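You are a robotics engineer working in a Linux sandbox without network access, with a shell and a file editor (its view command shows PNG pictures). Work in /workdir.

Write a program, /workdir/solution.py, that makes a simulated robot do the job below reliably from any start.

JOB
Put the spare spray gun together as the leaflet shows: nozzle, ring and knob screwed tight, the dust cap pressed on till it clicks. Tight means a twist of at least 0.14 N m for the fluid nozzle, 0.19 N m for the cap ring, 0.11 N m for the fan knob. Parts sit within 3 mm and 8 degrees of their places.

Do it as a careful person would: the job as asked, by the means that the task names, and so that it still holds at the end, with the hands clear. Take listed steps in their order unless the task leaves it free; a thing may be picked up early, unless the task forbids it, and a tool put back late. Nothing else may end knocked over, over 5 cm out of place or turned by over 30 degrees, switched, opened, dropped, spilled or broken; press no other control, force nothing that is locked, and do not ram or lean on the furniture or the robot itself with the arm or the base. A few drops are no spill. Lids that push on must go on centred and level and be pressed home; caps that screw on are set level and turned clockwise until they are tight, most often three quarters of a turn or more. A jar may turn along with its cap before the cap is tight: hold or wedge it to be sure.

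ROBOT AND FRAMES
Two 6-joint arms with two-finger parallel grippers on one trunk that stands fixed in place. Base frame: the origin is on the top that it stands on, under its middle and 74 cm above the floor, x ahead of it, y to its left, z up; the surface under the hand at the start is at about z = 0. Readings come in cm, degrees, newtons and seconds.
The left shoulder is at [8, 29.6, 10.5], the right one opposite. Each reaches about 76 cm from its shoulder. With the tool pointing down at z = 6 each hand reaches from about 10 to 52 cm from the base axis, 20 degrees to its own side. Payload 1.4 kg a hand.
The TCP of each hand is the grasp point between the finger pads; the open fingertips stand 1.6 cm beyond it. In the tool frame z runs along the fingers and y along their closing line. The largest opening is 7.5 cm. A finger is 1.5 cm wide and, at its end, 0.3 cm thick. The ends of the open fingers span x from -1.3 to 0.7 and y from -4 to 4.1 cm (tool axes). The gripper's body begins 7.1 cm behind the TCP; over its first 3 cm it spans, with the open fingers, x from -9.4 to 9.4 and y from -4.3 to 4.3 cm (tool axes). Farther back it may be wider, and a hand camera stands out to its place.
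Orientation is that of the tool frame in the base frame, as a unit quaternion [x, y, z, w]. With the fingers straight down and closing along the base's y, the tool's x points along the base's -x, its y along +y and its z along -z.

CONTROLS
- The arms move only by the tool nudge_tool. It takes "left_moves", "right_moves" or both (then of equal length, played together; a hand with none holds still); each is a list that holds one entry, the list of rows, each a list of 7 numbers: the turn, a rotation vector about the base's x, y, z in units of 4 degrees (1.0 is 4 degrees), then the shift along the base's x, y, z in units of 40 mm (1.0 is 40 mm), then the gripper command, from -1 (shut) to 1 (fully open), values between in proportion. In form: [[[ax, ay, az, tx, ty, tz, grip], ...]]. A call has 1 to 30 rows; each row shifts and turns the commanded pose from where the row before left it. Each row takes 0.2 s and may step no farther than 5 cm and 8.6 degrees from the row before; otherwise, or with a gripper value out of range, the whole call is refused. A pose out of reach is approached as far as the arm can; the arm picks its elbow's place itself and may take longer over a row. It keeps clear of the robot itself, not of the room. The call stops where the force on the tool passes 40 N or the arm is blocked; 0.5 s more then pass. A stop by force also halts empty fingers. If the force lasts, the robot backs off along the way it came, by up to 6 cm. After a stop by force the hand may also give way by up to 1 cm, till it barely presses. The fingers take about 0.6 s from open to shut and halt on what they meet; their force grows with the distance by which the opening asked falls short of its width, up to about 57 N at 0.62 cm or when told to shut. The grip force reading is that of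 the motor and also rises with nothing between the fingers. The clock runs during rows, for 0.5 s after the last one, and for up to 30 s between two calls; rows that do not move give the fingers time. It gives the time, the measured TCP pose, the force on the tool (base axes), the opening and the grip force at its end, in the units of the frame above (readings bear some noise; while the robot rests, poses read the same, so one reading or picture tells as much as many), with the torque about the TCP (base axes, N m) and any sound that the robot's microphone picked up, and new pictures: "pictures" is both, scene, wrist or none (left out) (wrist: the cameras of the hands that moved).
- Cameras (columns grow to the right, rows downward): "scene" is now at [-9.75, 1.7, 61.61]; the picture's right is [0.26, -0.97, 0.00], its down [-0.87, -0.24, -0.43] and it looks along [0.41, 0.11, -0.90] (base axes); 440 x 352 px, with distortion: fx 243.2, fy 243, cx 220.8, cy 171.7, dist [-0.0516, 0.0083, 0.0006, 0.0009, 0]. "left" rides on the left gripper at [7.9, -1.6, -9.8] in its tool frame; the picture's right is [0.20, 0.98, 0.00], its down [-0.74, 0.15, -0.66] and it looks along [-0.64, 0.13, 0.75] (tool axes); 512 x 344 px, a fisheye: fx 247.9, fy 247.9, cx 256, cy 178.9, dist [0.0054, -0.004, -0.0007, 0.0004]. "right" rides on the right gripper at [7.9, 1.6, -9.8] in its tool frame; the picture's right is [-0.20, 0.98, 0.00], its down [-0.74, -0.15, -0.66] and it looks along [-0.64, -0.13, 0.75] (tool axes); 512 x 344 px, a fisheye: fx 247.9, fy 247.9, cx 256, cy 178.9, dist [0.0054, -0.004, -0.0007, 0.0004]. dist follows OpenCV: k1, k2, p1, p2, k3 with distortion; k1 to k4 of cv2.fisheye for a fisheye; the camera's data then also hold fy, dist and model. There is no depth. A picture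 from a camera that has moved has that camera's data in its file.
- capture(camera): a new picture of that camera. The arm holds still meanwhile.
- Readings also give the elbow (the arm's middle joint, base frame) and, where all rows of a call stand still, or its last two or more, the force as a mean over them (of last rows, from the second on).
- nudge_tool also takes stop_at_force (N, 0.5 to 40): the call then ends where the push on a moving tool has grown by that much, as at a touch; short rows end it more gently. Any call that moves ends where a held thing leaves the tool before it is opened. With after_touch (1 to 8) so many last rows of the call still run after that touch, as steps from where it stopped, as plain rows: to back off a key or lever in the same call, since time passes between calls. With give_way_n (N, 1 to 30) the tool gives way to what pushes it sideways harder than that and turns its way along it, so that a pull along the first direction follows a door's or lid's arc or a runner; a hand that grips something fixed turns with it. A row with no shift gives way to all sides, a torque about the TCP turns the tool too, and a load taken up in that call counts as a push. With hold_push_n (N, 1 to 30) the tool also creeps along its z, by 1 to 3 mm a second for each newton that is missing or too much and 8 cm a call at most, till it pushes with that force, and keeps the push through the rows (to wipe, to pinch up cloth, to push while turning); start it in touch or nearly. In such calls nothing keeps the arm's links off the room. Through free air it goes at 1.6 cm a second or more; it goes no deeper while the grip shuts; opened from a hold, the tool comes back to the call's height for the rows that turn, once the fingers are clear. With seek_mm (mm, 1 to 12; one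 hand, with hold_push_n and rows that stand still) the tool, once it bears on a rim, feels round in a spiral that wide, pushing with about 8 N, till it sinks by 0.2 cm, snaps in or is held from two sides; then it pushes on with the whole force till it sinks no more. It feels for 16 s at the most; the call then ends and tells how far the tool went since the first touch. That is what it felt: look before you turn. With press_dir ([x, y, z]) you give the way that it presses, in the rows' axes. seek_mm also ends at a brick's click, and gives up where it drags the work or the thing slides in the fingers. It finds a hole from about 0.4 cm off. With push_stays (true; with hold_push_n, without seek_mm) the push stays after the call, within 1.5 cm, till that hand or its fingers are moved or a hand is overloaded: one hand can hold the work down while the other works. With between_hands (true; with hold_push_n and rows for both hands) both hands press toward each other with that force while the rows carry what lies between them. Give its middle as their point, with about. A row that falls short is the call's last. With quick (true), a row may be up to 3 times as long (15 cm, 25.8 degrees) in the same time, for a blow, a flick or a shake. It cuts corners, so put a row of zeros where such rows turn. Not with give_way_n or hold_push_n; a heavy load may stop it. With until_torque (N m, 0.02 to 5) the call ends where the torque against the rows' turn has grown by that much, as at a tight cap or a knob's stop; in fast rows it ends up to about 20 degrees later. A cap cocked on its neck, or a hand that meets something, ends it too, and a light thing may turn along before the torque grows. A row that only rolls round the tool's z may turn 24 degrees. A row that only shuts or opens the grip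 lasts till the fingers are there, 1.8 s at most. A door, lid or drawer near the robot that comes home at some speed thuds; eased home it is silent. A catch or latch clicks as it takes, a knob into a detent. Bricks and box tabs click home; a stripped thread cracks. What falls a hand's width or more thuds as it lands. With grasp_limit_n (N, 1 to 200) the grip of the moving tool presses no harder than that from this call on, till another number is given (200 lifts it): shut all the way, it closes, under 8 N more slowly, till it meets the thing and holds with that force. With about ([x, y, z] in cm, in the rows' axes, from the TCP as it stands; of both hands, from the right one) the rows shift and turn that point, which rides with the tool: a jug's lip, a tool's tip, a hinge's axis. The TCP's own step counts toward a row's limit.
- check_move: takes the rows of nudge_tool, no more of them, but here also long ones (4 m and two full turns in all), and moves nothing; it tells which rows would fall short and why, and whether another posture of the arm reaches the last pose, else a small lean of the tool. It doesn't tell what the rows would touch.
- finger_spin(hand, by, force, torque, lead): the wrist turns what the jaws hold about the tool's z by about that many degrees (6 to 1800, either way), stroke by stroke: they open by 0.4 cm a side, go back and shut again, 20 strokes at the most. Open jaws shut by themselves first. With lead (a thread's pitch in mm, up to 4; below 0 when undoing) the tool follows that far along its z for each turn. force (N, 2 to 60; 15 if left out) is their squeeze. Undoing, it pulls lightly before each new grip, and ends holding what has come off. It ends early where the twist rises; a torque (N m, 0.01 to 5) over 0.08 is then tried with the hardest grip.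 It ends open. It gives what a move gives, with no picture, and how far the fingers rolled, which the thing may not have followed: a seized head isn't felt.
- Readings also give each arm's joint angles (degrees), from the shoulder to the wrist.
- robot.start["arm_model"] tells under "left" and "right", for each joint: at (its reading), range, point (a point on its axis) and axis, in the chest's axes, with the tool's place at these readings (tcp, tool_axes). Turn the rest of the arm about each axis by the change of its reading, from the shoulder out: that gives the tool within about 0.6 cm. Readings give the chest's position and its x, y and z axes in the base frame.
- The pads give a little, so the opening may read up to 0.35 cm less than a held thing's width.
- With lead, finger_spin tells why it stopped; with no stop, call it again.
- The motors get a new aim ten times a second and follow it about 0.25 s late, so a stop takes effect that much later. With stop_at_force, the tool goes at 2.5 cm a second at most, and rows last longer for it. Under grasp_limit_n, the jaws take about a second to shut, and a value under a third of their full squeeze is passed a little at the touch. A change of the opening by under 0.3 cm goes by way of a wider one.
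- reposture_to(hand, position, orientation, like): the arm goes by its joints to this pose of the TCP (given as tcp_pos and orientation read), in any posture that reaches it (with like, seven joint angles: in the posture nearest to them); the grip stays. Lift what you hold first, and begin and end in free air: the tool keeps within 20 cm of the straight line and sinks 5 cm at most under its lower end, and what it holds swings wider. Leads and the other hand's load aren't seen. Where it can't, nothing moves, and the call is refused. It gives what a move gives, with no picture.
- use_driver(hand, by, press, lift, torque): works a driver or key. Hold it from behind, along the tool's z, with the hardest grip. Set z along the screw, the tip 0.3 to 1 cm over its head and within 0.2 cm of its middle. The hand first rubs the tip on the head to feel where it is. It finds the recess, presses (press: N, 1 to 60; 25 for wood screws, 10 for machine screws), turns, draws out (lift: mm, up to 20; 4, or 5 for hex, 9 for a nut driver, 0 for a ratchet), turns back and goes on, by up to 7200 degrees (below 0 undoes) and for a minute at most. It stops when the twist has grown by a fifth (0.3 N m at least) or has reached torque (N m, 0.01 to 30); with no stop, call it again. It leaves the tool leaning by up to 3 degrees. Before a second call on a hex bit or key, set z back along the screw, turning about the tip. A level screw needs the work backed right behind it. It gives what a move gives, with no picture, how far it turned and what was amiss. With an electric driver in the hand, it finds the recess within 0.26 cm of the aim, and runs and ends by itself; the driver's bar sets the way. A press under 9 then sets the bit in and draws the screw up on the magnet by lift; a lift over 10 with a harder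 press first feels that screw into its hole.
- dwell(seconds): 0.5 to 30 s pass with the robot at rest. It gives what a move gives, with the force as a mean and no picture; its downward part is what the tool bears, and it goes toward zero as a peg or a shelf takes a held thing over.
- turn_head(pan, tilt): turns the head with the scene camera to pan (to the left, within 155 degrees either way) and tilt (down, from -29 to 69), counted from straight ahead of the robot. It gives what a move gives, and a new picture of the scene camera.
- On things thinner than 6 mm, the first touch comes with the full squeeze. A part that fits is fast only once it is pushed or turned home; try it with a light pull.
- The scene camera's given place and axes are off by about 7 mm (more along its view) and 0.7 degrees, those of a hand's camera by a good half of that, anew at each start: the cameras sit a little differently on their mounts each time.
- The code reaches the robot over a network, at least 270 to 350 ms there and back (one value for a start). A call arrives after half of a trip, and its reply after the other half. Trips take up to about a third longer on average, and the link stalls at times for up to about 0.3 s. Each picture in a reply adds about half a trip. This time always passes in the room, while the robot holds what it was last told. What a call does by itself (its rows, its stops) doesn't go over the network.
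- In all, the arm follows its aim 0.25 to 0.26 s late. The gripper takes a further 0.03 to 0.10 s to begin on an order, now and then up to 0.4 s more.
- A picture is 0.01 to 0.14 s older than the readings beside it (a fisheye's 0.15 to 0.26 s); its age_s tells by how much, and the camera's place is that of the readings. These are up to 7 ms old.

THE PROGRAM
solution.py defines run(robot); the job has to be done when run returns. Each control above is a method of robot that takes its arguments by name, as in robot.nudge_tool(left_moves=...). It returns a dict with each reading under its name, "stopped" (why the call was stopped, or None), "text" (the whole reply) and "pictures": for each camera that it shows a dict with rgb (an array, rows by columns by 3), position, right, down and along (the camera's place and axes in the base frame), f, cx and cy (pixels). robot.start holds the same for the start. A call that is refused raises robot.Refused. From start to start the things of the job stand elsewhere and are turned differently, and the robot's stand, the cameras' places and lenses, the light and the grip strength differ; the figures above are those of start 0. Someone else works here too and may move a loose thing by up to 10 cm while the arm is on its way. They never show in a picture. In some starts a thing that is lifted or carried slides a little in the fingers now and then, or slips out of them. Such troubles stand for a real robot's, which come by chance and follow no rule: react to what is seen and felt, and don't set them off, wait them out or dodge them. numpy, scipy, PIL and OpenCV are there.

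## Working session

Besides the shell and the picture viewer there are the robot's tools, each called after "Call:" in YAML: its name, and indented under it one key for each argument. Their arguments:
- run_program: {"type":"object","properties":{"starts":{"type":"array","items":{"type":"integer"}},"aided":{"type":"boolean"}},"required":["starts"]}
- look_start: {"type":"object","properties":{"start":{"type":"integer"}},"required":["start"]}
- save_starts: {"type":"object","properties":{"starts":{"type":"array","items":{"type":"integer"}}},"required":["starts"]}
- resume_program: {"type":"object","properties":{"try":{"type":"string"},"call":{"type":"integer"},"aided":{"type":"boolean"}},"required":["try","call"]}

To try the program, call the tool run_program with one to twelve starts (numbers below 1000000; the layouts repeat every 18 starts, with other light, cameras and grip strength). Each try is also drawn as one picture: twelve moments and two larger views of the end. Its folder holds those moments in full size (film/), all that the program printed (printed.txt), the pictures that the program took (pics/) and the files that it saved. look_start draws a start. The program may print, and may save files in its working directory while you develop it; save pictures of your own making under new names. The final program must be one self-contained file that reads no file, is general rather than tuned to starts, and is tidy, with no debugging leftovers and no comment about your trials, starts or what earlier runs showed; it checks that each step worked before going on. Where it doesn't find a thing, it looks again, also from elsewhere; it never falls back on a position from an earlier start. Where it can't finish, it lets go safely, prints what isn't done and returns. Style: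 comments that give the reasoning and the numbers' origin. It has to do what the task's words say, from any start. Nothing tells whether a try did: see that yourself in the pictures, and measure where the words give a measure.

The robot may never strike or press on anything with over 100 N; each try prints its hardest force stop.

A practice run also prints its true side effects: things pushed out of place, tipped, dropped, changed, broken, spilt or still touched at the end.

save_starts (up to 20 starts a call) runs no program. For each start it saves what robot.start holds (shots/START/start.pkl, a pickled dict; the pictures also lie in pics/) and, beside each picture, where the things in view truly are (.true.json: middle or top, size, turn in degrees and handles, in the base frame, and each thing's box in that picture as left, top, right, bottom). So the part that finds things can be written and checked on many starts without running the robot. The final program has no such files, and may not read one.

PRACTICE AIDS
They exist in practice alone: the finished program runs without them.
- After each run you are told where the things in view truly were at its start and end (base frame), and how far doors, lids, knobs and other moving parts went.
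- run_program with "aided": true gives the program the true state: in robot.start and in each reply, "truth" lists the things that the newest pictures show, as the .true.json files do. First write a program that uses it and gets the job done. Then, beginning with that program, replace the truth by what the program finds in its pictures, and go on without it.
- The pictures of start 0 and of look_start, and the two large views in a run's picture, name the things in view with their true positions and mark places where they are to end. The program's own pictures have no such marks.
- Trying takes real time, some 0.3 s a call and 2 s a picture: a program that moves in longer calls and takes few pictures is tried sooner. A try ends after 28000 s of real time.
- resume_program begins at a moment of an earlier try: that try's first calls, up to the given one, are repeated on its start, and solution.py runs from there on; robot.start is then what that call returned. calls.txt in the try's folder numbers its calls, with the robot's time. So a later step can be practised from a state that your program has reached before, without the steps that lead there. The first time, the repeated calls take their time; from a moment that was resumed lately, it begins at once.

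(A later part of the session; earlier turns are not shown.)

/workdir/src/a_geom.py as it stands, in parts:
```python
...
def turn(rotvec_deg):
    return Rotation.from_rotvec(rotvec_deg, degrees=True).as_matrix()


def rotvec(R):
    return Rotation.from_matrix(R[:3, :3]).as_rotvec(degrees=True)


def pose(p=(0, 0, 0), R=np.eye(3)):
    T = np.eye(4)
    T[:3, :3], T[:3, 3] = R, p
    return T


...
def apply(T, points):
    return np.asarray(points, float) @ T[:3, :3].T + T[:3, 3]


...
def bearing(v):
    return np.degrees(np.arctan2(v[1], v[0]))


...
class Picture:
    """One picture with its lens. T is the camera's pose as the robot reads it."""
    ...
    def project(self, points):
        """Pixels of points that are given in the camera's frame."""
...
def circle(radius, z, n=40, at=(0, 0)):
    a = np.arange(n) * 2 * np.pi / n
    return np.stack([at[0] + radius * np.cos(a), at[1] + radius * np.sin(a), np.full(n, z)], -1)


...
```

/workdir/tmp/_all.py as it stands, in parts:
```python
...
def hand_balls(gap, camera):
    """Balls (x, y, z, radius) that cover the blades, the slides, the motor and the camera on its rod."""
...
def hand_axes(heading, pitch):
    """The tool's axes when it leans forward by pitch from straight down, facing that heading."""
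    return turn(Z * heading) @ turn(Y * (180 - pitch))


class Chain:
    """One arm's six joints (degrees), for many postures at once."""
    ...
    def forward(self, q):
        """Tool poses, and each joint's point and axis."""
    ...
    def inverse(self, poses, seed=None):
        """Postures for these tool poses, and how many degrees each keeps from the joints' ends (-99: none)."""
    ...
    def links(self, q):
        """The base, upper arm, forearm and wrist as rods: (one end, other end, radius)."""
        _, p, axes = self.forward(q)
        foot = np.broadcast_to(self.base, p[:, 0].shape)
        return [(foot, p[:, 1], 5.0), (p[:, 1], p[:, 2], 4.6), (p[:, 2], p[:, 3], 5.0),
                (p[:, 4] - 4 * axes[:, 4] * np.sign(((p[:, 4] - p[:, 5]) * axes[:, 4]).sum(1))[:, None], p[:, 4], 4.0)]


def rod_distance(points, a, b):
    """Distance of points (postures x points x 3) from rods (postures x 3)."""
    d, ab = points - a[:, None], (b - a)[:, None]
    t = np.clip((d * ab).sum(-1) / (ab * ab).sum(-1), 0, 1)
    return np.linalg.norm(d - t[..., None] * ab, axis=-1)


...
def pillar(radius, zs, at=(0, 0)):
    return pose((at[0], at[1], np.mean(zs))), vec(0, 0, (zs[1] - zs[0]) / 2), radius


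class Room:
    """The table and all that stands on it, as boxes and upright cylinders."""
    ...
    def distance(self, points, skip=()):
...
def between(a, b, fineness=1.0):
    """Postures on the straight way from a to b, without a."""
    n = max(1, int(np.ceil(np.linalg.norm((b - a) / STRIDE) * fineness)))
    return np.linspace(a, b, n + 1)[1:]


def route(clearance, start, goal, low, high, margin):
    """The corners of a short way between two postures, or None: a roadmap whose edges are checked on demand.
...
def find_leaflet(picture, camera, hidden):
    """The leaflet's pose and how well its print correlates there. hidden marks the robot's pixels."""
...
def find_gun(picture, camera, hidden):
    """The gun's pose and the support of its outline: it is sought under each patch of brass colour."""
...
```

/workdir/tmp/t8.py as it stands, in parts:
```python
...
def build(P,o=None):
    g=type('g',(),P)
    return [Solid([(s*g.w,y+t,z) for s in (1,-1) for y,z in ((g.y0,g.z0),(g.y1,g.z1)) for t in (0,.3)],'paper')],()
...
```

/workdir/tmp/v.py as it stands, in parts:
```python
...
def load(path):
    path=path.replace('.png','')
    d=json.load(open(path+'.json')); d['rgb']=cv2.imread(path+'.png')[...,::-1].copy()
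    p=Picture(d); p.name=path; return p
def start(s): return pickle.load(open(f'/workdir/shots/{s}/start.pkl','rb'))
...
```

View /workdir/tmp/a.png

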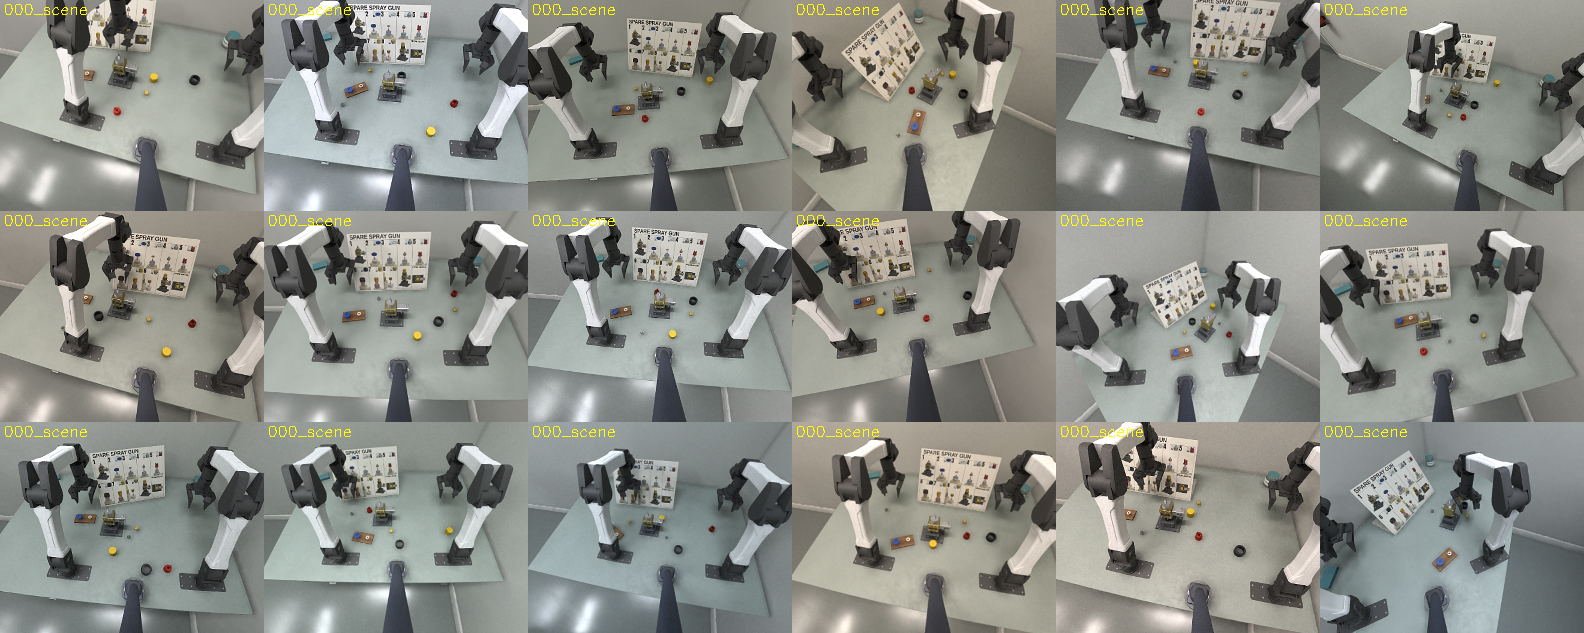

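```bash
cd /workdir; cat > tmp/arm0.py <<'EOF'

GUN_BOXES = [box((-4.5, 4.5), (-6, 6), (0, 1)), box((-3.5, 3.3), (-3.5, 3.5), (0, 4.8)), pillar(2.2, (4, 8)),
             box((-2.7, 4.4), (-2.7, 2.7), (7.8, 13.2)), box((-1.5, 1.5), (-8.1, 0), (9.2, 12.0)),pillar(0.3,(12,13.2),(0,-6.7)),
             pillar(1.9,(13,15.2)),pillar(0.5,(15,18.3))]
LEAFLET_BOXES = [box((-21, 21), (0, 30.6), (-0.4, 0), pose((0, -9.65, 0), turn(X * 60))), box((-21, 21), (-1, 9.7), (0, 14))]
MOUNT={'left':pose([7.88,-1.6,-9.77],Rotation.from_matrix(np.array([[0.203,0.9792,0],[-0.7385,0.1533,-0.6566],[-0.643,0.1333,0.7542]]).T).as_matrix()),
'right':pose([7.88,1.6,-9.77],Rotation.from_matrix(np.array([[-0.203,0.9792,0],[-0.7385,-0.1533,-0.6566],[-0.643,-0.1333,0.7542]]).T).as_matrix())}
class Arm:
    def __init__(self, robot, side, room):
        self.robot, self.side, self.room = robot, side, room
        self.chain = Chain(robot.start, side)
        self.mount = MOUNT[side]
        self.read(robot.start)
        self.aim = self.q.copy(); self.grip=1.0
    def read(self, reply):
        s=self.side
        self.q=np.array(reply[s+'_joint angles'])[Chain.JOINTS]; self.gap=reply[s+'_finger_gap']
        self.T=pose(reply[s+'_tcp_pos'],Rotation.from_quat(reply[s+'_orientation']).as_matrix())
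    def balls(self,q,gap=None):
        q=np.atleast_2d(q); T=self.chain.forward(q)[0]
        B=hand_balls(self.gap if gap is None else gap,self.mount[:3,3])
        P=[np.einsum('nij,bj->nbi',T[:,:3,:3],B[:,:3])+T[:,None,:3,3]]; R=[B[:,3]]
        for (a,b,r),n in zip(self.chain.links(q),(2,6,6,2)):
            P.append(np.linspace(a,b,n,axis=1)); R.append(np.full(n,r))
        return np.concatenate(P,1),np.concatenate(R),len(B)
    def clearance(self,q,skip=()):
        P,R,n=self.balls(q)
        d=(self.room.distance(np.delete(P,[n,n+1,n+2],1),skip)-np.delete(R,[n,n+1,n+2])).min(1)
        O,S,_=self.other.balls(self.other.q)
        d=np.minimum(d,(np.linalg.norm(P[:,::2,None]-O[0,::2],axis=-1)-R[::2,None]-S[::2]).min((1,2))-2)
        for a,b,r in self.chain.links(np.atleast_2d(q))[:2]:
            d=np.minimum(d,(rod_distance(P[:,:n],a,b)-R[:n]-r).min(1))
        return d
    def play(self,postures,pictures='none',**kw):
        for i in range(0,len(postures),30):
            part=np.array(postures[i:i+30]); T=self.chain.forward(np.vstack([self.aim,part]))[0]
            rows=[[*(rotvec(b[:3,:3]@a[:3,:3].T)/4),*((b[:3,3]-a[:3,3])/4),self.grip] for a,b in zip(T,T[1:])]
            last=i+30>=len(postures)
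            r=self.robot.nudge_tool(**{self.side+'_moves':[np.array(rows).tolist()]},pictures=pictures if last else 'none',**kw)
            self.read(r); self.aim=part[-1].copy()
            r['aim']=self.aim.copy(); r['side']=self.side
            if r['stopped']: print('STOP',r['stopped']); self.aim=self.q.copy(); break
        return r
    def go(self,q,pictures='none',hold=3,margin=2.5):
        way=route(self.clearance,self.q,q,self.chain.low,self.chain.high,margin)
        if way is None: print('no way'); return None
        way[0]=self.aim
        return self.play([*np.vstack([between(a,b,1.15) for a,b in zip(way,way[1:])]),*[q]*hold],pictures)
def hidden_by(pic,cam,arms):
    m=np.zeros(pic.rgb.shape[:2],np.uint8)
    for a in arms:
        B,R,_=a.balls(a.q)
        P=apply(inv(cam),B[0]); px=pic.project(P)
        for (u,v),r in zip(px,(R+1)*pic.f[0]/P[:,2]): cv2.circle(m,(int(u),int(v)),int(r),1,-1)
    return m>0
EOF
cat > tmp/logged.py <<'EOF'


import pickle, time
class Logged:
    def __init__(self, robot):
        self._r, self.start, self.Refused, self.log = robot, robot.start, robot.Refused, []
    def __getattr__(self, name):
        f = getattr(self._r, name)
        def call(**kw):
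            r = f(**kw); self.log.append((name, kw, r)); return r
        return call
    def save(self, extra=None):
        def slim(r):
            r = dict(r); r['pictures'] = {k: {**v, 'rgb': cv2.imencode('.png', np.ascontiguousarray(v['rgb']))[1]} for k, v in (r.get('pictures') or {}).items()}
            return r
        pickle.dump(dict(start=slim(self.start), calls=[(n, kw, slim(r)) for n, kw, r in self.log], extra=extra), open('log.pkl', 'wb'))
EOF
cat > tmp/expA.py <<'EOF'
def run(robot):
    robot=Logged(robot)
    try: job(robot)
    finally: robot.save()
def job(robot):
    t0=time.time()
    room=Room(); L,R=Arm(robot,'left',room),Arm(robot,'right',room); L.other,R.other=R,L
    pic=Picture(robot.start['pictures']['scene']); hid=hidden_by(pic,pic.T,(L,R))
    leaf,sc=find_leaflet(pic,pic.T,hid)
    px=pic.project(apply(inv(pic.T)@leaf,LEAFLET.points)); m=hid.astype(np.uint8); cv2.fillConvexPoly(m,cv2.convexHull(px.astype(np.int32)),1)
    G,gs=find_gun(pic,pic.T,m>0); print('gun',G[:3,3],bearing(G[:,0]),gs)
    room.put('gun',GUN_BOXES,G); room.put('leaflet',LEAFLET_BOXES,leaf)
    room.put('pole',[pillar(5,(0,5),(-.5,0)),pillar(4,(0,30),(-2,0)),pillar(6,(30,70),(-6,0))])
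    room.put('parts',[box((8,90),(-90,90),(0,3.6))])
    rnd=np.random.default_rng(int(abs(G[0,3])*1000))
    g=G[:3,3]
    park=vec(0,-15,75,70,90,0)
    for a in (L,R): a.go(park)
    for a in (L,R):
        out=bearing(g-a.chain.base); r=np.linalg.norm(g-a.chain.base)
        views=[]
        # close views, with the post between the fingers
        for hd in (-60,-40,-20,0,20,40,60):
            views.append(pose(g+vec(0,0,21.5),hand_axes(out+hd,27)))
        for hd in (50,25,0,-25,-50):
            d=turn(Z*(out+hd))@X
            views.append(pose(g+vec(0,0,rnd.uniform(15,19))-d*rnd.uniform(6,9),hand_axes(out+hd,rnd.uniform(10,35))))
        n=0
        while n<7:
            hd=rnd.uniform(-75,75); d=turn(Z*(out+hd))@X
            T=pose(g+vec(0,0,rnd.uniform(8,20))-d*rnd.uniform(9,22),hand_axes(out+hd+rnd.uniform(-25,25),rnd.uniform(15,40)))
            q,m=a.chain.inverse(T)
            if m[0]>4 and a.clearance(q)[0]>2.6: views.append(T); n+=1
        for T in views:
            q,m=a.chain.inverse(T)
            if m[0]<2 or a.clearance(q)[0]<1.5: print('skip',m,a.clearance(q)); continue
            r=a.go(q[0],'wrist')
            if r: print(a.side,np.round(a.q-a.aim,1),np.round(a.chain.forward(a.q)[0][0][:3,3]-a.T[:3,3],2))
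        # friction: small random joint steps
        q,m=a.chain.inverse(pose(g+vec(0,0,22)-turn(Z*out)@X*4,hand_axes(out,30)))
        if m[0]>3:
            a.go(q[0],'wrist')
            for k in range(36):
                step=np.sin(k*2*np.pi/vec(12,9,18,7.2,14,10))*vec(.8,.8,1,1.5,1.5,1.5)
                r=a.play([q[0]+step]*2,'wrist' if k%3==0 else 'none'); r['friction']=k
        a.go(park)
    print('real time',time.time()-t0)
EOF
cat > build.sh <<'EOF'
#!/bin/bash
# usage: build.sh [extra files]
cd /workdir; cat src/[a-y]_*.py "$@" > solution.py; python -m py_compile solution.py && wc -l solution.py
EOF
chmod +x build.sh; ./build.sh tmp/arm0.py tmp/logged.py tmp/expA.py
cat > tmp/dry.py <<'EOF'
# kinematic dry run: follows rows exactly
import pickle,sys,copy,numpy as np,os
sys.path.insert(0,'/workdir'); os.chdir('/tmp')
import solution as S
from scipy.spatial.transform import Rotation as Rot
class Rb:
    class Refused(Exception): pass
    def __init__(s,n):
        s.start=pickle.load(open(f'/workdir/shots/{n}/start.pkl','rb')); s.c={h:S.Chain(s.start,h) for h in('left','right')}
        s.q={h:c.at.copy() for h,c in s.c.items()}; s.g={h:7.5 for h in s.c}; s.n=0; s.rows=0
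    def reply(s):
        r=dict(s.start)
        for h,c in s.c.items():
            T=c.forward(s.q[h])[0][0]; r[h+'_tcp_pos']=T[:3,3]; r[h+'_orientation']=Rot.from_matrix(T[:3,:3]).as_quat(); r[h+'_joint angles']=np.insert(s.q[h],2,0); r[h+'_finger_gap']=s.g[h]
        return r
    def nudge_tool(s,**k):
        s.n+=1
        for h,c in s.c.items():
            for row in k.get(h+'_moves',[[]])[0]:
                row=np.array(row); s.rows+=1; assert np.linalg.norm(row[:3])*4<=8.6 and np.linalg.norm(row[3:6])*4<=5,row
                T=c.forward(s.q[h])[0][0]; T=S.pose(T[:3,3]+row[3:6]*4,S.turn(row[:3]*4)@T[:3,:3])
                q,m=c.inverse(T,s.q[h]); s.q[h]=q[0]; s.g[h]=(row[6]+1)*3.75
                if m[0]<0: print('LIMIT',h,q)
        return s.reply()
for n in sys.argv[1:]:
    r=Rb(n); S.run(r); print('calls',r.n,'rows',r.rows)
EOF
time python tmp/dry.py 7 0 17 | grep -v '^left\|^right'
```

```text
793 solution.py
gun [24.75114978  3.09266009  0.        ] -0.45014938728954507 0.69341743
skip [-0.81776966] [3.59565682]
skip [-0.80896129] [3.59565635]
skip [12.10688752] [-0.87259607]
real time 3.2085723876953125
calls 113 rows 638
gun [29.88143016 18.23029686  0.        ] -0.26771535162878746 0.9162307397575224
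skip [-99.] [0.84546049]
skip [-99.] [1.53785436]
skip [-99.] [2.68603773]
skip [-99.] [3.53617234]
skip [-99.] [2.68587918]
skip [-99.] [1.53853505]
skip [-99.] [0.84621425]
skip [-99.] [0.94644411]
skip [-99.] [1.43201334]
skip [-99.] [0.62544168]
skip [-99.] [1.51384516]
skip [-99.] [3.0402534]
real time 4.773723363876343
calls 71 rows 536
gun [ 37.53565383 -22.15026592   0.        ] 45.39237668155171 0.7690584
skip [-99.] [3.60165377]
skip [-99.] [2.83741803]
skip [-99.] [2.93117185]
skip [-99.] [3.74287767]
skip [-99.] [3.59037198]
skip [-99.] [3.60793549]
skip [-99.] [4.02625294]
skip [-99.] [4.73514881]
skip [-99.] [4.18255542]
skip [-99.] [4.68214359]
skip [-99.] [4.69713962]
skip [-99.] [2.34548826]
real time 3.006288528442383
calls 67 rows 493
real	0m15.682s
user	0m15.371s
sys	0m0.489s
```

Call:
run_program:
  starts: [7,2,0,17,9,10]

```text
start 7: the program ran to its end; ended at 243 s after 113 calls; force stops 0; side effects: none; picture: runs/007_start7/film.png
truly, at the start (base frame, cm): air baffle middle [26.2, 27.3, 2.2], turned -81.0 degrees; nozzle seal middle [27.1, 21.2, 2.0], turned -81.0 degrees; air cap middle [42.2, -31.4, 1.8], turned -123.0 degrees; fluid nozzle middle [38.1, 12.1, 1.1], turned -83.0 degrees; cap ring middle [23.7, -19.7, 1.4], turned 97.0 degrees; dust cap middle [15.4, -8.4, 1.7], turned 4.0 degrees; fan knob middle [31.1, -29.7, 1.1], turned 82.0 degrees; peg board middle [26.6, 24.3, 1.2], turned -81.0 degrees; leaflet middle [54.1, 5.8, 13.3], turned -87.0 degrees; sealed lacquer tin middle [65.5, -49.0, 3.9], turned -130.0 degrees; painted swatch middle [66.5, 56.0, 0.9], turned -65.0 degrees
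truly, at the end (base frame, cm): air baffle middle [26.2, 27.3, 2.2], turned -81.0 degrees; nozzle seal middle [27.1, 21.2, 2.0], turned -81.0 degrees; air cap middle [42.2, -31.4, 1.8], turned -123.0 degrees; fluid nozzle middle [38.1, 12.1, 1.1], turned -83.0 degrees; cap ring middle [23.7, -19.7, 1.4], turned 97.0 degrees; dust cap middle [9.2, -1.9, 1.7], turned 3.0 degrees; fan knob middle [31.1, -29.7, 1.1], turned 82.0 degrees; peg board middle [26.6, 24.3, 1.2], turned -81.0 degrees; leaflet middle [54.1, 5.8, 13.3], turned -87.0 degrees
gun [24.75114978  3.09266009  0.        ] -0.45014938728954507 0.69341743
left [-0.2 -0.5  0.1 -0.3  0.4  0.3] [-0.03  0.   -0.02]
left [-0.3  0.4 -0.1  0.2 -0.4 -0.3] [-0.03 -0.   -0.01]
left [-0.2  0.5 -0.2  0.3 -0.2 -0.3] [ 0.02  0.01 -0.01]
left [-0.2  0.6 -0.4  0.5 -0.5 -0.4] [-0.    0.01 -0.03]
left [-0.1 -0.4  0.5 -0.5 -0.2 -0.3] [0.03 0.02 0.02]
left [-0.2 -0.4  0.4 -0.3 -0.3 -0.6] [0.   0.   0.03]
left [-0.3 -0.2  0.1 -0.2 -0.4 -0.4] [ 0.03 -0.    0.04]
left [-0.3  0.5 -0.6  0.5  0.3  0.2] [0.   0.02 0.01]
left [ 0.3  0.6 -0.3 -0.3  0.3  0.5] [-0.01  0.02 -0.03]
left [ 0.3  0.3 -0.5  0.6  0.3  0.5] [-0.01 -0.01  0.02]
left [ 0.2 -0.4  0.7 -0.6  0.3  0.2] [-0.01 -0.03  0.  ]
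left [ 0.2 -0.2  0.5 -0.3  0.6  0.4] [-0.    0.03  0.01]
left [-0.6  0.  -0.4 -0.5 -0.8 -0.8] [ 0.01  0.03 -0.  ]
left [ 0.1 -0.4 -0.4  0.4  0.4 -0.2] [-0.02 -0.   -0.01]
left [-0.5  0.5 -0.5  0.5  0.2  0.2] [-0.    0.03 -0.03]
left [-0.4 -0.5  0.5 -0.5 -0.4 -0.6] [-0.    0.02  0.02]
left [ 0.2 -0.3  0.4  0.6  0.3  0.5] [0.02 0.01 0.01]
left [-0.2  0.5 -0.7 -0.1 -0.5 -0.4] [-0.01 -0.01  0.03]
left [ 0.5  0.2 -0.4 -0.3  0.5  0.7] [-0.01 -0.   -0.  ]
skip [-0.81776966] [3.59565682]
right [-0.2 -0.5  0.7 -0.4 -0.4 -0.1] [-0.02 -0.03  0.01]
right [ 0.2  0.2  0.2 -0.   0.3  0.4] [-0.04 -0.01  0.05]
right [ 0.1  0.7 -0.3  0.5  0.3  0.2] [-0.01  0.03  0.02]
right [ 0.1 -0.2  0.2 -0.1  0.1  0.2] [-0.05  0.   -0.01]
right [ 0.2 -0.2  0.1 -0.   0.4  0.2] [ 0.01 -0.01 -0.03]
skip [-0.80896129] [3.59565635]
right [-0.1  0.8 -0.4  0.4  0.2 -0.1] [0.04 0.01 0.03]
right [-0.3  0.7 -0.6  0.5 -0.4 -0.6] [-0.02  0.02  0.02]
right [-0.5  0.5 -0.4  0.2 -0.8 -0.5] [0.03 0.03 0.02]
right [-0.3 -0.6  0.7 -0.5 -0.5 -0.5] [ 0.  0. -0.]
skip [12.10688752] [-0.87259607]
right [-0.4  0.7 -0.6  0.4 -0.5 -0.1] [-0.02 -0.01  0.03]
right [ 0.2 -0.3 -0.4  0.3 -0.4 -0.2] [-0.   -0.02 -0.05]
right [ 0.1  0.1 -0.  -0.3  0.4  0.5] [ 0.02 -0.02  0.04]
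right [-0.8  0.1 -0.3  0.2 -0.7 -0.9] [-0.02 -0.02  0.04]
right [ 0.1 -0.3 -0.5  0.3  0.5  0.3] [0.01 0.   0.03]
right [-0.2  0.3  0.5 -0.5 -0.5 -0.4] [0.01 0.03 0.04]
right [-0.3  0.  -0.2 -0.7 -0.3 -0.4] [ 0.01 -0.02 -0.03]
real time 374.61364459991455

start 2: the program ran to its end; ended at 229 s after 114 calls; force stops 0; side effects: none; picture: runs/007_start2/film.png
truly, at the start (base frame, cm): air baffle middle [26.6, 21.1, 2.2], turned -90.0 degrees; nozzle seal middle [26.6, 14.9, 2.0], turned -90.0 degrees; air cap middle [20.2, 6.2, 1.8], turned 96.0 degrees; fluid nozzle middle [40.3, 1.3, 1.1], turned 143.0 degrees; cap ring middle [35.7, -15.1, 1.4], turned -46.0 degrees; dust cap middle [42.0, -33.6, 1.7], turned 75.0 degrees; fan knob middle [40.2, 11.3, 1.1], turned -102.0 degrees; peg board middle [26.6, 18.1, 1.2], turned -90.0 degrees; leaflet middle [61.2, -6.1, 13.3], turned -104.0 degrees; sealed lacquer tin middle [70.5, -49.0, 3.9], turned -130.0 degrees; painted swatch middle [71.5, 56.0, 0.9], turned -65.0 degrees
truly, at the end (base frame, cm): air baffle middle [26.6, 21.1, 2.2], turned -90.0 degrees; nozzle seal middle [26.6, 14.9, 2.0], turned -90.0 degrees; air cap middle [20.2, 6.2, 1.8], turned 96.0 degrees; cap ring middle [35.7, -15.1, 1.4], turned -46.0 degrees; dust cap middle [42.0, -33.6, 1.7], turned 75.0 degrees; fan knob middle [40.2, 11.3, 1.1], turned -102.0 degrees; peg board middle [26.6, 18.1, 1.2], turned -90.0 degrees; leaflet middle [61.2, -6.1, 13.3], turned -104.0 degrees
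gun [31.17288048  2.61295481  0.        ] -0.6030290863728696 0.9555462931713267
skip [0.03039206] [3.59470983]
left [-0.2  0.1 -0.5  0.3  0.4 -0. ] [-0.01  0.03 -0.03]
left [-0.2  0.6 -0.3  0.3 -0.4 -0.3] [-0.03  0.01 -0.07]
left [-0.2  0.4 -0.1  0.2 -0.4 -0.5] [-0.04  0.01 -0.03]
left [-0.2 -0.4  0.4 -0.3 -0.4 -0.4] [-0.02 -0.02 -0.04]
left [-0.2 -0.   0.2 -0.4 -0.4 -0.4] [-0.04 -0.03 -0.05]
skip [0.05191281] [3.59471912]
left [-0.1  0.5 -0.4  0.1  0.3 -0.2] [-0.01 -0.03 -0.  ]
left [-0.3  0.7 -0.6  0.2 -0.5  0.4] [ 0.01 -0.02 -0.04]
left [ 0.3  0.6 -0.6  0.6  0.5  0.1] [-0.02  0.   -0.02]
left [ 0.3 -0.5  0.8 -0.6  0.8  0.4] [ 0.   -0.01 -0.  ]
left [-0.  -0.3  0.7 -0.4  0.3  0.1] [ 0.    0.   -0.05]
left [ 0.2 -0.3  0.2 -0.2  0.3  0.2] [-0.04  0.03 -0.03]
left [ 0.   0.5 -0.6  0.  -0.4 -0.3] [ 0.01  0.02 -0.  ]
left [-0.1  0.4  0.3  0.4  0.1  0.2] [-0.02 -0.   -0.01]
left [-0.2  0.1 -0.5  0.1 -0.2 -0.4] [-0.01 -0.02  0.  ]
left [-0.2 -0.5  0.2  0.2 -0.6 -0.7] [-0.01 -0.04  0.02]
left [ 0.1  0.5  0.2 -0.3  0.4  0.1] [-0.01  0.03 -0.02]
left [-0.4  0.2 -0.7  0.7  0.3  0.1] [-0.03  0.02 -0.05]
skip [-6.34413112] [3.59522886]
right [-0.2 -0.1 -0.8  0.5 -0.2 -0.2] [ 0.02 -0.02 -0.07]
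right [ 0.1  0.7 -0.4  0.1  0.3  0.3] [ 0.02  0.01 -0.05]
right [ 0.1  0.5 -0.  -0.1  0.2  0.1] [-0.02 -0.01  0.05]
right [ 0.1 -0.4  0.1 -0.1  0.2  0.1] [ 0.   -0.01 -0.02]
right [ 0.1 -0.7  0.9 -0.8  0.1  0.4] [-0.01  0.02 -0.04]
skip [-6.32071988] [3.59523339]
right [ 0.3  0.7 -0.4  0.3 -0.5  0.5] [-0.02  0.02  0.  ]
right [-0.3  0.8 -0.6  0.4 -0.5 -0.7] [ 0.01  0.01 -0.01]
right [-0.1  0.4 -0.1 -0.2 -0.3 -0.3] [0.01 0.01 0.02]
right [-0.2 -0.4  0.3 -0.3 -0.4 -0.3] [-0.02  0.03  0.02]
right [-0.2 -0.4  0.2 -0.3 -0.5 -0.4] [-0.01 -0.01  0.01]
right [ 0.2 -0.4  0.2  0.1  0.4  0.2] [ 0.02  0.   -0.01]
right [ 0.1  0.3 -0.6  0.4 -0.  -0.1] [-0.    0.01 -0.  ]
right [ 0.1 -0.6  0.6 -0.5 -0.3 -0.5] [-0.03  0.01 -0.03]
right [ 0.3 -0.  -0.   0.2 -0.   0.7] [-0.01  0.    0.01]
right [-0.1 -0.4  0.6 -0.3 -0.3 -0.5] [-0.02 -0.02 -0.05]
right [ 0.1 -0.5 -0.5  0.4  0.3 -0.4] [-0.01  0.02  0.01]
right [ 0.2 -0.8  1.  -0.6  0.4  0.4] [ 0.03 -0.02 -0.05]
real time 362.54458260536194

start 0: the program ran to its end; ended at 178 s after 71 calls; force stops 0; side effects: none; picture: runs/007_start0/film.png
truly, at the start (base frame, cm): air baffle middle [27.6, 42.6, 2.2], turned -83.0 degrees; nozzle seal middle [28.4, 36.5, 2.0], turned -83.0 degrees; air cap middle [13.0, 15.7, 1.8], turned -116.0 degrees; fluid nozzle middle [39.0, 17.0, 1.1], turned -32.0 degrees; cap ring middle [38.8, -16.4, 1.4], turned 117.0 degrees; dust cap middle [34.2, 3.5, 1.7], turned 67.0 degrees; fan knob middle [25.4, 5.2, 1.1], turned -107.0 degrees; leaflet middle [58.6, 31.2, 13.3], turned -83.0 degrees; peg board middle [28.0, 39.6, 1.2], turned -83.0 degrees; sealed lacquer tin middle [70.5, -34.0, 3.9], turned -130.0 degrees
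truly, at the end (base frame, cm): air baffle middle [27.6, 42.6, 2.2], turned -83.0 degrees; nozzle seal middle [28.4, 36.5, 2.0], turned -83.0 degrees; air cap middle [13.0, 15.7, 1.8], turned -116.0 degrees; cap ring middle [38.8, -16.4, 1.4], turned 117.0 degrees; dust cap middle [34.2, 3.5, 1.7], turned 67.0 degrees; fan knob middle [25.4, 5.2, 1.1], turned -107.0 degrees; leaflet middle [58.6, 31.2, 13.3], turned -83.0 degrees; peg board middle [28.0, 39.6, 1.2], turned -83.0 degrees
gun [29.88143016 18.23029686  0.        ] -0.26771535162878746 0.9162307397575224
left [-0.1 -0.2  0.1 -0.5  0.3  0.4] [-0.02  0.02 -0.01]
left [-0.3  0.2 -0.3  0.3 -0.6 -0.5] [-0.01  0.03  0.01]
left [-0.1  0.4 -0.4  0.4 -0.5 -0.2] [-0.02  0.02 -0.01]
left [-0.2  0.5 -0.6  0.7 -0.6 -0.5] [ 0.01 -0.    0.01]
left [-0.2 -0.2  0.3 -0.2 -0.2 -0.5] [ 0.01 -0.    0.01]
left [-0.2 -0.5  0.3 -0.1 -0.5 -0.3] [ 0.03  0.01 -0.02]
left [-0.3 -0.5  0.6 -0.5 -0.5 -0.6] [ 0.   -0.03 -0.04]
left [-0.6  0.6 -0.3  0.1  0.1 -0.1] [-0.01  0.02 -0.  ]
left [-0.1  0.1 -0.1  0.2 -0.3  0.4] [0.02 0.03 0.01]
left [ 0.5 -0.2  0.6 -0.3  0.5  0.5] [ 0.01  0.01 -0.03]
left [ 0.1 -0.3  0.4 -0.1  0.1 -0. ] [ 0.01 -0.    0.  ]
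left [ 0.1 -0.4  0.5 -0.3  0.3  0.1] [-0.03  0.01  0.01]
left [ 0.2  0.3 -0.5  0.8  0.5 -0.1] [-0.02 -0.   -0.02]
left [-0.5  0.1 -0.4 -0.3 -0.7 -0.6] [-0.01  0.01 -0.02]
left [ 0.3 -0.4  0.4  0.2  0.3 -0.1] [-0.02  0.04  0.03]
left [-0.1 -0.3 -0.4  0.3  0.4 -0. ] [-0.03  0.02 -0.01]
left [-0.3 -0.2 -0.4  0.1 -0.3 -0.5] [-0.03  0.01 -0.01]
left [ 0.3  0.  -0.7  0.5  0.3  0.3] [-0.01  0.01  0.02]
left [ 1.  -0.3  0.1 -0.4  0.3  1.1] [0.   0.01 0.01]
skip [-99.] [0.84348066]
skip [-99.] [1.53937678]
skip [-99.] [2.68821878]
skip [-99.] [3.53927608]
skip [-99.] [2.68806167]
skip [-99.] [1.54005127]
skip [-99.] [0.84422631]
skip [-99.] [0.94975622]
skip [-99.] [1.43610055]
skip [-99.] [0.62906314]
skip [-99.] [1.51176233]
skip [-99.] [2.78387025]
right [-0.2 -1.   0.4 -0.4 -0.3 -0.3] [-0.03  0.01 -0.02]
right [ 0.1  0.7 -0.6  0.1  0.2  0.3] [0.   0.02 0.05]
right [ 0.2 -0.8  0.8 -0.4  0.4  0.4] [-0.02  0.02 -0.01]
right [-0.6  0.   1.6 -0.8 -0.4 -0.3] [-0.04 -0.02  0.01]
right [-0.2  0.6 -0.7  0.7 -0.4 -0.3] [ 0.01  0.01 -0.02]
right [-0.4 -0.2  0.1  0.3 -0.7 -0.5] [ 0.01 -0.01 -0.05]
right [ 0.1  0.5  0.2 -0.3 -0.   0.1] [ 0.02 -0.01 -0.05]
real time 271.33961391448975

start 17: the program ran to its end; ended at 168 s after 67 calls; force stops 0; side effects: none; picture: runs/007_start17/film.png
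truly, at the start (base frame, cm): air baffle middle [14.4, -6.9, 2.2], turned -69.0 degrees; nozzle seal middle [16.6, -12.7, 2.0], turned -69.0 degrees; fluid nozzle middle [48.0, -14.3, 1.1], turned -151.0 degrees; cap ring middle [43.6, -34.7, 1.4], turned -113.0 degrees; dust cap middle [52.1, -35.9, 1.7], turned 129.0 degrees; fan knob middle [35.0, -32.5, 1.1], turned 115.0 degrees; painted swatch middle [28.6, 44.2, 0.9], turned -20.0 degrees; peg board middle [15.5, -9.7, 1.2], turned -69.0 degrees; leaflet middle [60.3, 0.2, 13.3], turned -51.0 degrees
truly, at the end (base frame, cm): air baffle middle [14.4, -6.9, 2.2], turned -69.0 degrees; nozzle seal middle [16.6, -12.7, 2.0], turned -69.0 degrees; air cap middle [46.6, -47.8, 1.8], turned -100.0 degrees; fluid nozzle middle [48.0, -14.3, 1.1], turned -151.0 degrees; cap ring middle [43.6, -34.7, 1.4], turned -113.0 degrees; dust cap middle [52.1, -35.9, 1.7], turned 129.0 degrees; fan knob middle [35.0, -32.5, 1.1], turned 115.0 degrees; painted swatch middle [28.6, 44.2, 0.9], turned -20.0 degrees; peg board middle [15.5, -9.7, 1.2], turned -69.0 degrees
gun [ 37.53565383 -22.15026592   0.        ] 45.39237668155171 0.7690584
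skip [-99.] [3.60165377]
skip [-99.] [2.83741803]
skip [-99.] [2.93117185]
skip [-99.] [3.74287767]
skip [-99.] [3.57381249]
skip [-99.] [3.56406992]
skip [-99.] [4.02625294]
skip [-99.] [4.73514881]
skip [-99.] [4.07769781]
skip [-99.] [4.68214359]
skip [-99.] [4.69713962]
skip [-99.] [2.34548826]
left [-0.  -0.6  0.3  0.1 -0.5 -0.1] [-0.    0.04 -0.02]
left [ 0.2  0.7 -0.   0.2  0.5  0.4] [ 0.01  0.03 -0.04]
left [ 0.2  0.5  0.6 -0.3  0.3  0.1] [0.06 0.02 0.03]
left [-0.2 -0.6  0.3  0.  -0.1 -0.3] [ 0.05  0.03 -0.04]
left [-0.1 -1.1  0.5 -0.2 -0.6 -0.5] [0.04 0.01 0.02]
left [ 0.2  1.  -0.5  0.5  0.3  0.3] [0.01 0.01 0.01]
left [-0.2 -0.4 -0.2  0.2 -0.5 -0.3] [0.02 0.02 0.02]
right [-0.1 -0.6  0.1 -0.6 -0.3 -0.5] [ 0.03  0.01 -0.03]
right [0.1 0.3 0.  0.  0.1 0.1] [0.03 0.01 0.02]
right [0.2 0.3 0.  0.1 0.2 0.3] [ 0.03 -0.   -0.05]
right [ 0.4  0.4 -0.2  0.4  0.6  0.3] [ 0.02  0.03 -0.  ]
right [ 0.2 -0.5  0.8 -0.6  0.2  0.4] [-0.   -0.01  0.01]
right [ 0.2 -0.4  0.5 -0.3  0.3 -0. ] [ 0.01  0.02 -0.03]
right [ 0.3 -0.4  0.4 -0.3  0.5  0.2] [ 0.01  0.02 -0.01]
right [ 0.4  0.6 -0.4  0.3 -0.1  0. ] [-0.02  0.03 -0.02]
right [ 0.2  0.5 -0.5  0.5  0.3 -0.4] [ 0.04 -0.   -0.03]
right [-0.2 -0.4  0.6 -0.3 -0.5 -0.2] [ 0.03  0.03 -0.02]
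right [-0.1  0.2  0.7  0.2 -0.4 -0.2] [ 0.02  0.02 -0.02]
right [-0.  -0.4  0.7 -0.4 -0.2 -0.1] [ 0.03  0.03 -0.01]
right [ 0.4  0.3 -0.3  0.6  0.   0.5] [ 0.04 -0.03  0.02]
right [ 0.3 -0.4  0.7 -0.4  0.2 -0.5] [ 0.05  0.   -0.03]
right [ 0.3  0.4 -0.5  0.7  0.3  0.3] [ 0.   -0.   -0.02]
right [-0.1 -0.1  0.3 -0.1 -0.5 -0.1] [0.03 0.01 0.01]
right [ 0.3  0.2 -0.3 -0.2  0.4  0.5] [0.05 0.03 0.  ]
right [-0.1 -0.2 -0.3 -0.1 -0.2 -0.1] [0.03 0.04 0.01]
right [ 0.3 -0.9  0.9 -0.3  0.5  0.5] [0.05 0.02 0.01]
real time 273.97011160850525

start 9: the program ran to its end; ended at 237 s after 113 calls; force stops 0; side effects: none; picture: runs/007_start9/film.png
truly, at the start (base frame, cm): air baffle middle [31.7, 29.1, 2.2], turned -85.0 degrees; nozzle seal middle [32.2, 23.0, 2.0], turned -85.0 degrees; air cap middle [14.9, -7.1, 1.8], turned 108.0 degrees; fluid nozzle middle [35.4, 14.1, 1.1], turned 22.0 degrees; cap ring middle [24.2, -33.6, 1.4], turned 94.0 degrees; dust cap middle [22.9, 16.4, 1.7], turned 128.0 degrees; fan knob middle [47.8, -15.6, 1.1], turned -136.0 degrees; peg board middle [32.0, 26.1, 1.2], turned -85.0 degrees; leaflet middle [54.2, 15.3, 13.3], turned -88.0 degrees; sealed lacquer tin middle [65.5, -49.0, 3.9], turned -130.0 degrees; painted swatch middle [66.5, 56.0, 0.9], turned -65.0 degrees
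truly, at the end (base frame, cm): air baffle middle [31.7, 29.1, 2.2], turned -85.0 degrees; nozzle seal middle [32.2, 23.0, 2.0], turned -85.0 degrees; air cap middle [14.9, -7.1, 1.8], turned 108.0 degrees; fluid nozzle middle [35.4, 14.1, 1.1], turned 22.0 degrees; cap ring middle [24.2, -33.6, 1.4], turned 94.0 degrees; dust cap middle [22.9, 16.4, 1.7], turned 128.0 degrees; fan knob middle [47.8, -15.6, 1.1], turned -136.0 degrees; peg board middle [32.0, 26.1, 1.2], turned -85.0 degrees; leaflet middle [54.2, 15.3, 13.3], turned -88.0 degrees
gun [25.20814483  4.08287087  0.        ] -0.18804273237819683 0.883289
left [-0.3 -0.5  0.  -0.4  0.4  0.3] [ 0.03 -0.01 -0.04]
left [-0.2  0.2  0.1  0.2 -0.3 -0.2] [-0.03  0.   -0.04]
left [-0.3  0.2 -0.2  0.2 -0.4 -0.2] [ 0.    0.02 -0.01]
left [-0.5  0.4 -0.3  0.3 -0.4 -0.3] [ 0.03  0.03 -0.01]
left [-0.3 -0.4  0.4 -0.2 -0.3 -0.2] [-0.02  0.02  0.01]
left [-0.2 -0.5  0.8 -0.4  0.  -0.2] [-0.02  0.   -0.  ]
left [-0.3 -0.4  0.4 -0.2 -0.4 -0.3] [-0.02 -0.03  0.01]
left [-0.   0.5 -0.3  0.5  0.6  0.7] [0.   0.03 0.  ]
left [ 0.   0.5 -0.6  0.5  0.   0.4] [-0.01  0.01 -0.01]
left [ 0.2  0.1 -0.1  0.3  0.3  0.4] [ 0.  0. -0.]
left [ 0.1 -0.7  0.7 -0.2  0.3  0.5] [0.01 0.02 0.02]
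left [-0.2 -0.6  0.1 -0.2  0.  -0.1] [ 0.02  0.01 -0.01]
left [ 0.1 -0.1 -0.3 -0.2  0.1  0. ] [ 0.01  0.01 -0.02]
left [ 0.4 -0.4  0.7 -0.1  0.7  0. ] [-0.    0.02 -0.02]
left [ 0.  -0.1  0.4 -0.3  0.2  0.3] [-0.01  0.02 -0.02]
left [-0.4 -0.5 -0.2  0.3 -0.4  0.4] [ 0.01  0.05 -0.01]
left [-0.3 -0.2  0.2  0.1 -0.1 -0.4] [-0.04  0.01 -0.05]
left [-0.1 -0.  -0.2  0.4 -0.2 -0.2] [ 0.02  0.06 -0.02]
left [-0.6  0.2  0.4 -0.6 -0.3 -0.3] [-0.03  0.02 -0.03]
skip [-2.25320851] [3.5956387]
right [-0.3 -0.4  0.1  0.  -0.6 -0.4] [-0.   -0.   -0.01]
right [ 0.3  0.5 -0.1  0.1  0.5  0.5] [-0.04  0.   -0.02]
right [ 0.4  0.6 -0.3  0.2  0.8  0.7] [-0.01  0.01 -0.01]
right [ 0.2 -0.2  0.  -0.1  0.3  0.3] [-0.04  0.04 -0.04]
right [ 0.3 -0.6  0.6 -0.4  0.5  0.4] [ 0.05  0.02 -0.03]
skip [-2.2748326] [3.59563751]
right [ 0.5  0.3  0.2 -0.8 -0.3  0.4] [-0.01  0.03 -0.03]
right [ 0.5  0.6 -0.4  0.2  0.6 -0.1] [ 0.01  0.01 -0.03]
right [-0.2  0.4 -0.3  0.3 -0.4 -0.2] [-0.03 -0.01 -0.01]
right [ 0.  -0.6  0.6 -0.3 -0.1 -0.1] [-0.   -0.01  0.02]
skip [14.47448579] [1.13693829]
right [ 0.3  0.2 -0.1  0.1  0.4  0.6] [ 0.01  0.03 -0.01]
right [ 0.2 -0.2  0.1 -0.6  0.5  0.8] [ 0.   -0.03  0.  ]
right [-0.3  0.2  0.4  0.3 -0.7 -0.2] [0.01 0.02 0.01]
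right [ 0.2 -0.4  0.5 -0.7  0.5  0.6] [-0.    0.02  0.03]
right [-0.3 -0.  -0.5 -0.2 -0.8 -0.4] [0.   0.02 0.  ]
right [-0.1 -0.7  0.9  0.2 -0.2  0.6] [0.02 0.   0.01]
right [-0.  -0.4 -0.3  0.  -0.3 -0.3] [-0.02  0.02 -0.04]
real time 346.3586378097534

start 10: the program ran to its end; ended at 223 s after 107 calls; force stops 0; side effects: none; picture: runs/007_start10/film.png
truly, at the start (base frame, cm): air baffle middle [16.5, 4.4, 2.2], turned -81.0 degrees; air cap middle [26.0, -29.0, 1.8], turned 40.0 degrees; fluid nozzle middle [35.0, -25.4, 1.1], turned -128.0 degrees; cap ring middle [37.7, -7.0, 1.4], turned 74.0 degrees; dust cap middle [50.1, -23.6, 1.7], turned -51.0 degrees; fan knob middle [30.1, -1.3, 1.1], turned -44.0 degrees; painted swatch middle [21.6, 51.3, 0.9], turned -20.0 degrees; leaflet middle [54.4, 0.4, 13.3], turned -51.0 degrees; peg board middle [17.0, 1.4, 1.2], turned -81.0 degrees
truly, at the end (base frame, cm): air baffle middle [16.5, 4.4, 2.2], turned -81.0 degrees; air cap middle [26.0, -29.0, 1.8], turned 40.0 degrees; fluid nozzle middle [35.0, -25.4, 1.1], turned -128.0 degrees; cap ring middle [37.7, -7.0, 1.4], turned 74.0 degrees; dust cap middle [50.1, -23.6, 1.7], turned -51.0 degrees; fan knob middle [30.1, -1.3, 1.1], turned -44.0 degrees; painted swatch middle [21.6, 51.3, 0.9], turned -20.0 degrees; leaflet middle [54.4, 0.4, 13.3], turned -51.0 degrees
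gun [ 29.78126232 -14.13051419   0.        ] 45.569833990650146 0.86894727
skip [-99.] [0.0196165]
skip [-99.] [1.50434024]
skip [-99.] [2.60283203]
skip [-99.] [3.25444837]
skip [-99.] [2.60200877]
skip [-99.] [1.50271935]
skip [-99.] [0.01950212]
skip [-7.93361263] [4.09230031]
left [ 0.1 -0.5  0.5 -0.3 -0.  -0.1] [-0.01  0.01 -0.01]
left [ 0.2 -0.7  0.7 -0.6  0.4  0.3] [-0.01  0.    0.03]
left [-0.   0.9 -0.5  0.3  0.1  0.2] [ 0.02 -0.   -0.01]
skip [-3.46386385] [5.81925983]
left [-0.3  0.5 -0.2  0.  -0.5 -0.6] [-0.01  0.03 -0.02]
left [-0.1 -0.7  1.1 -0.8 -0.1 -0.2] [ 0.03  0.05 -0.01]
left [ 0.1 -0.8  0.6 -0.2  0.4  0.5] [ 0.01  0.01 -0.01]
left [-0.2  0.6  0.2  0.5  0.1 -0.5] [-0.02 -0.    0.  ]
left [ 0.1 -0.6 -0.2 -0.3 -0.2  0.4] [0.03 0.   0.02]
left [ 0.3  0.6 -0.5  0.4  0.  -0.5] [-0.03  0.   -0.  ]
left [-0.1 -0.6  0.5 -0.2 -0.3 -0.3] [-0.04 -0.01 -0.  ]
right [-0.1 -0.4  0.1 -0.5 -0.3 -0.3] [ 0.01  0.   -0.01]
right [ 0.3  0.5 -0.2  0.2  0.6  0.6] [ 0.06 -0.    0.03]
right [ 0.3  0.6 -0.4  0.4  0.4  0.4] [ 0.04  0.01 -0.01]
right [ 0.1  0.6 -0.4  0.5  0.2  0.3] [ 0.   -0.05 -0.05]
right [-0.1 -0.3  0.5 -0.4  0.1  0.3] [0.04 0.01 0.01]
right [ 0.3 -0.7  1.  -0.7  0.3  0.6] [0.   0.03 0.01]
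right [ 0.1 -0.4  0.6 -0.4  0.2  0.3] [0.01 0.02 0.01]
right [ 0.1  0.4 -0.4  0.5 -0.5 -0.4] [-0.03  0.01  0.01]
right [ 0.   0.4 -0.4  0.2 -0.1 -0.2] [ 0.03 -0.01  0.06]
right [-0.2  0.5 -0.4  0.4 -0.2 -0.4] [-0.01 -0.02  0.01]
right [-0.3  0.3 -0.5  0.  -0.4 -0.4] [0.03 0.03 0.03]
right [ 0.2 -0.4  0.8 -0.6  0.2 -0.5] [ 0.02  0.02 -0.01]
right [ 0.3  0.  -0.1 -0.1  0.4  0.6] [-0.01  0.02  0.01]
right [-0.3  0.2 -0.4  0.1 -0.6 -0.4] [-0.01  0.03 -0.02]
right [-0.1  0.3  0.5 -0.4 -0.1  0.1] [0.01 0.02 0.03]
right [ 0.2 -0.3  0.3  0.3  0.2 -0.1] [0.01 0.03 0.02]
right [-0.  -0.   0.4 -0.4  0.2  0.3] [0.   0.04 0.03]
right [-0.1  0.3 -0.4 -0.3  0.2  0.2] [-0.01  0.   -0.02]
right [-0.2 -0.3 -0.2  0.2 -0.4 -0.2] [-0.02  0.01  0.02]
real time 348.2002143859863
```

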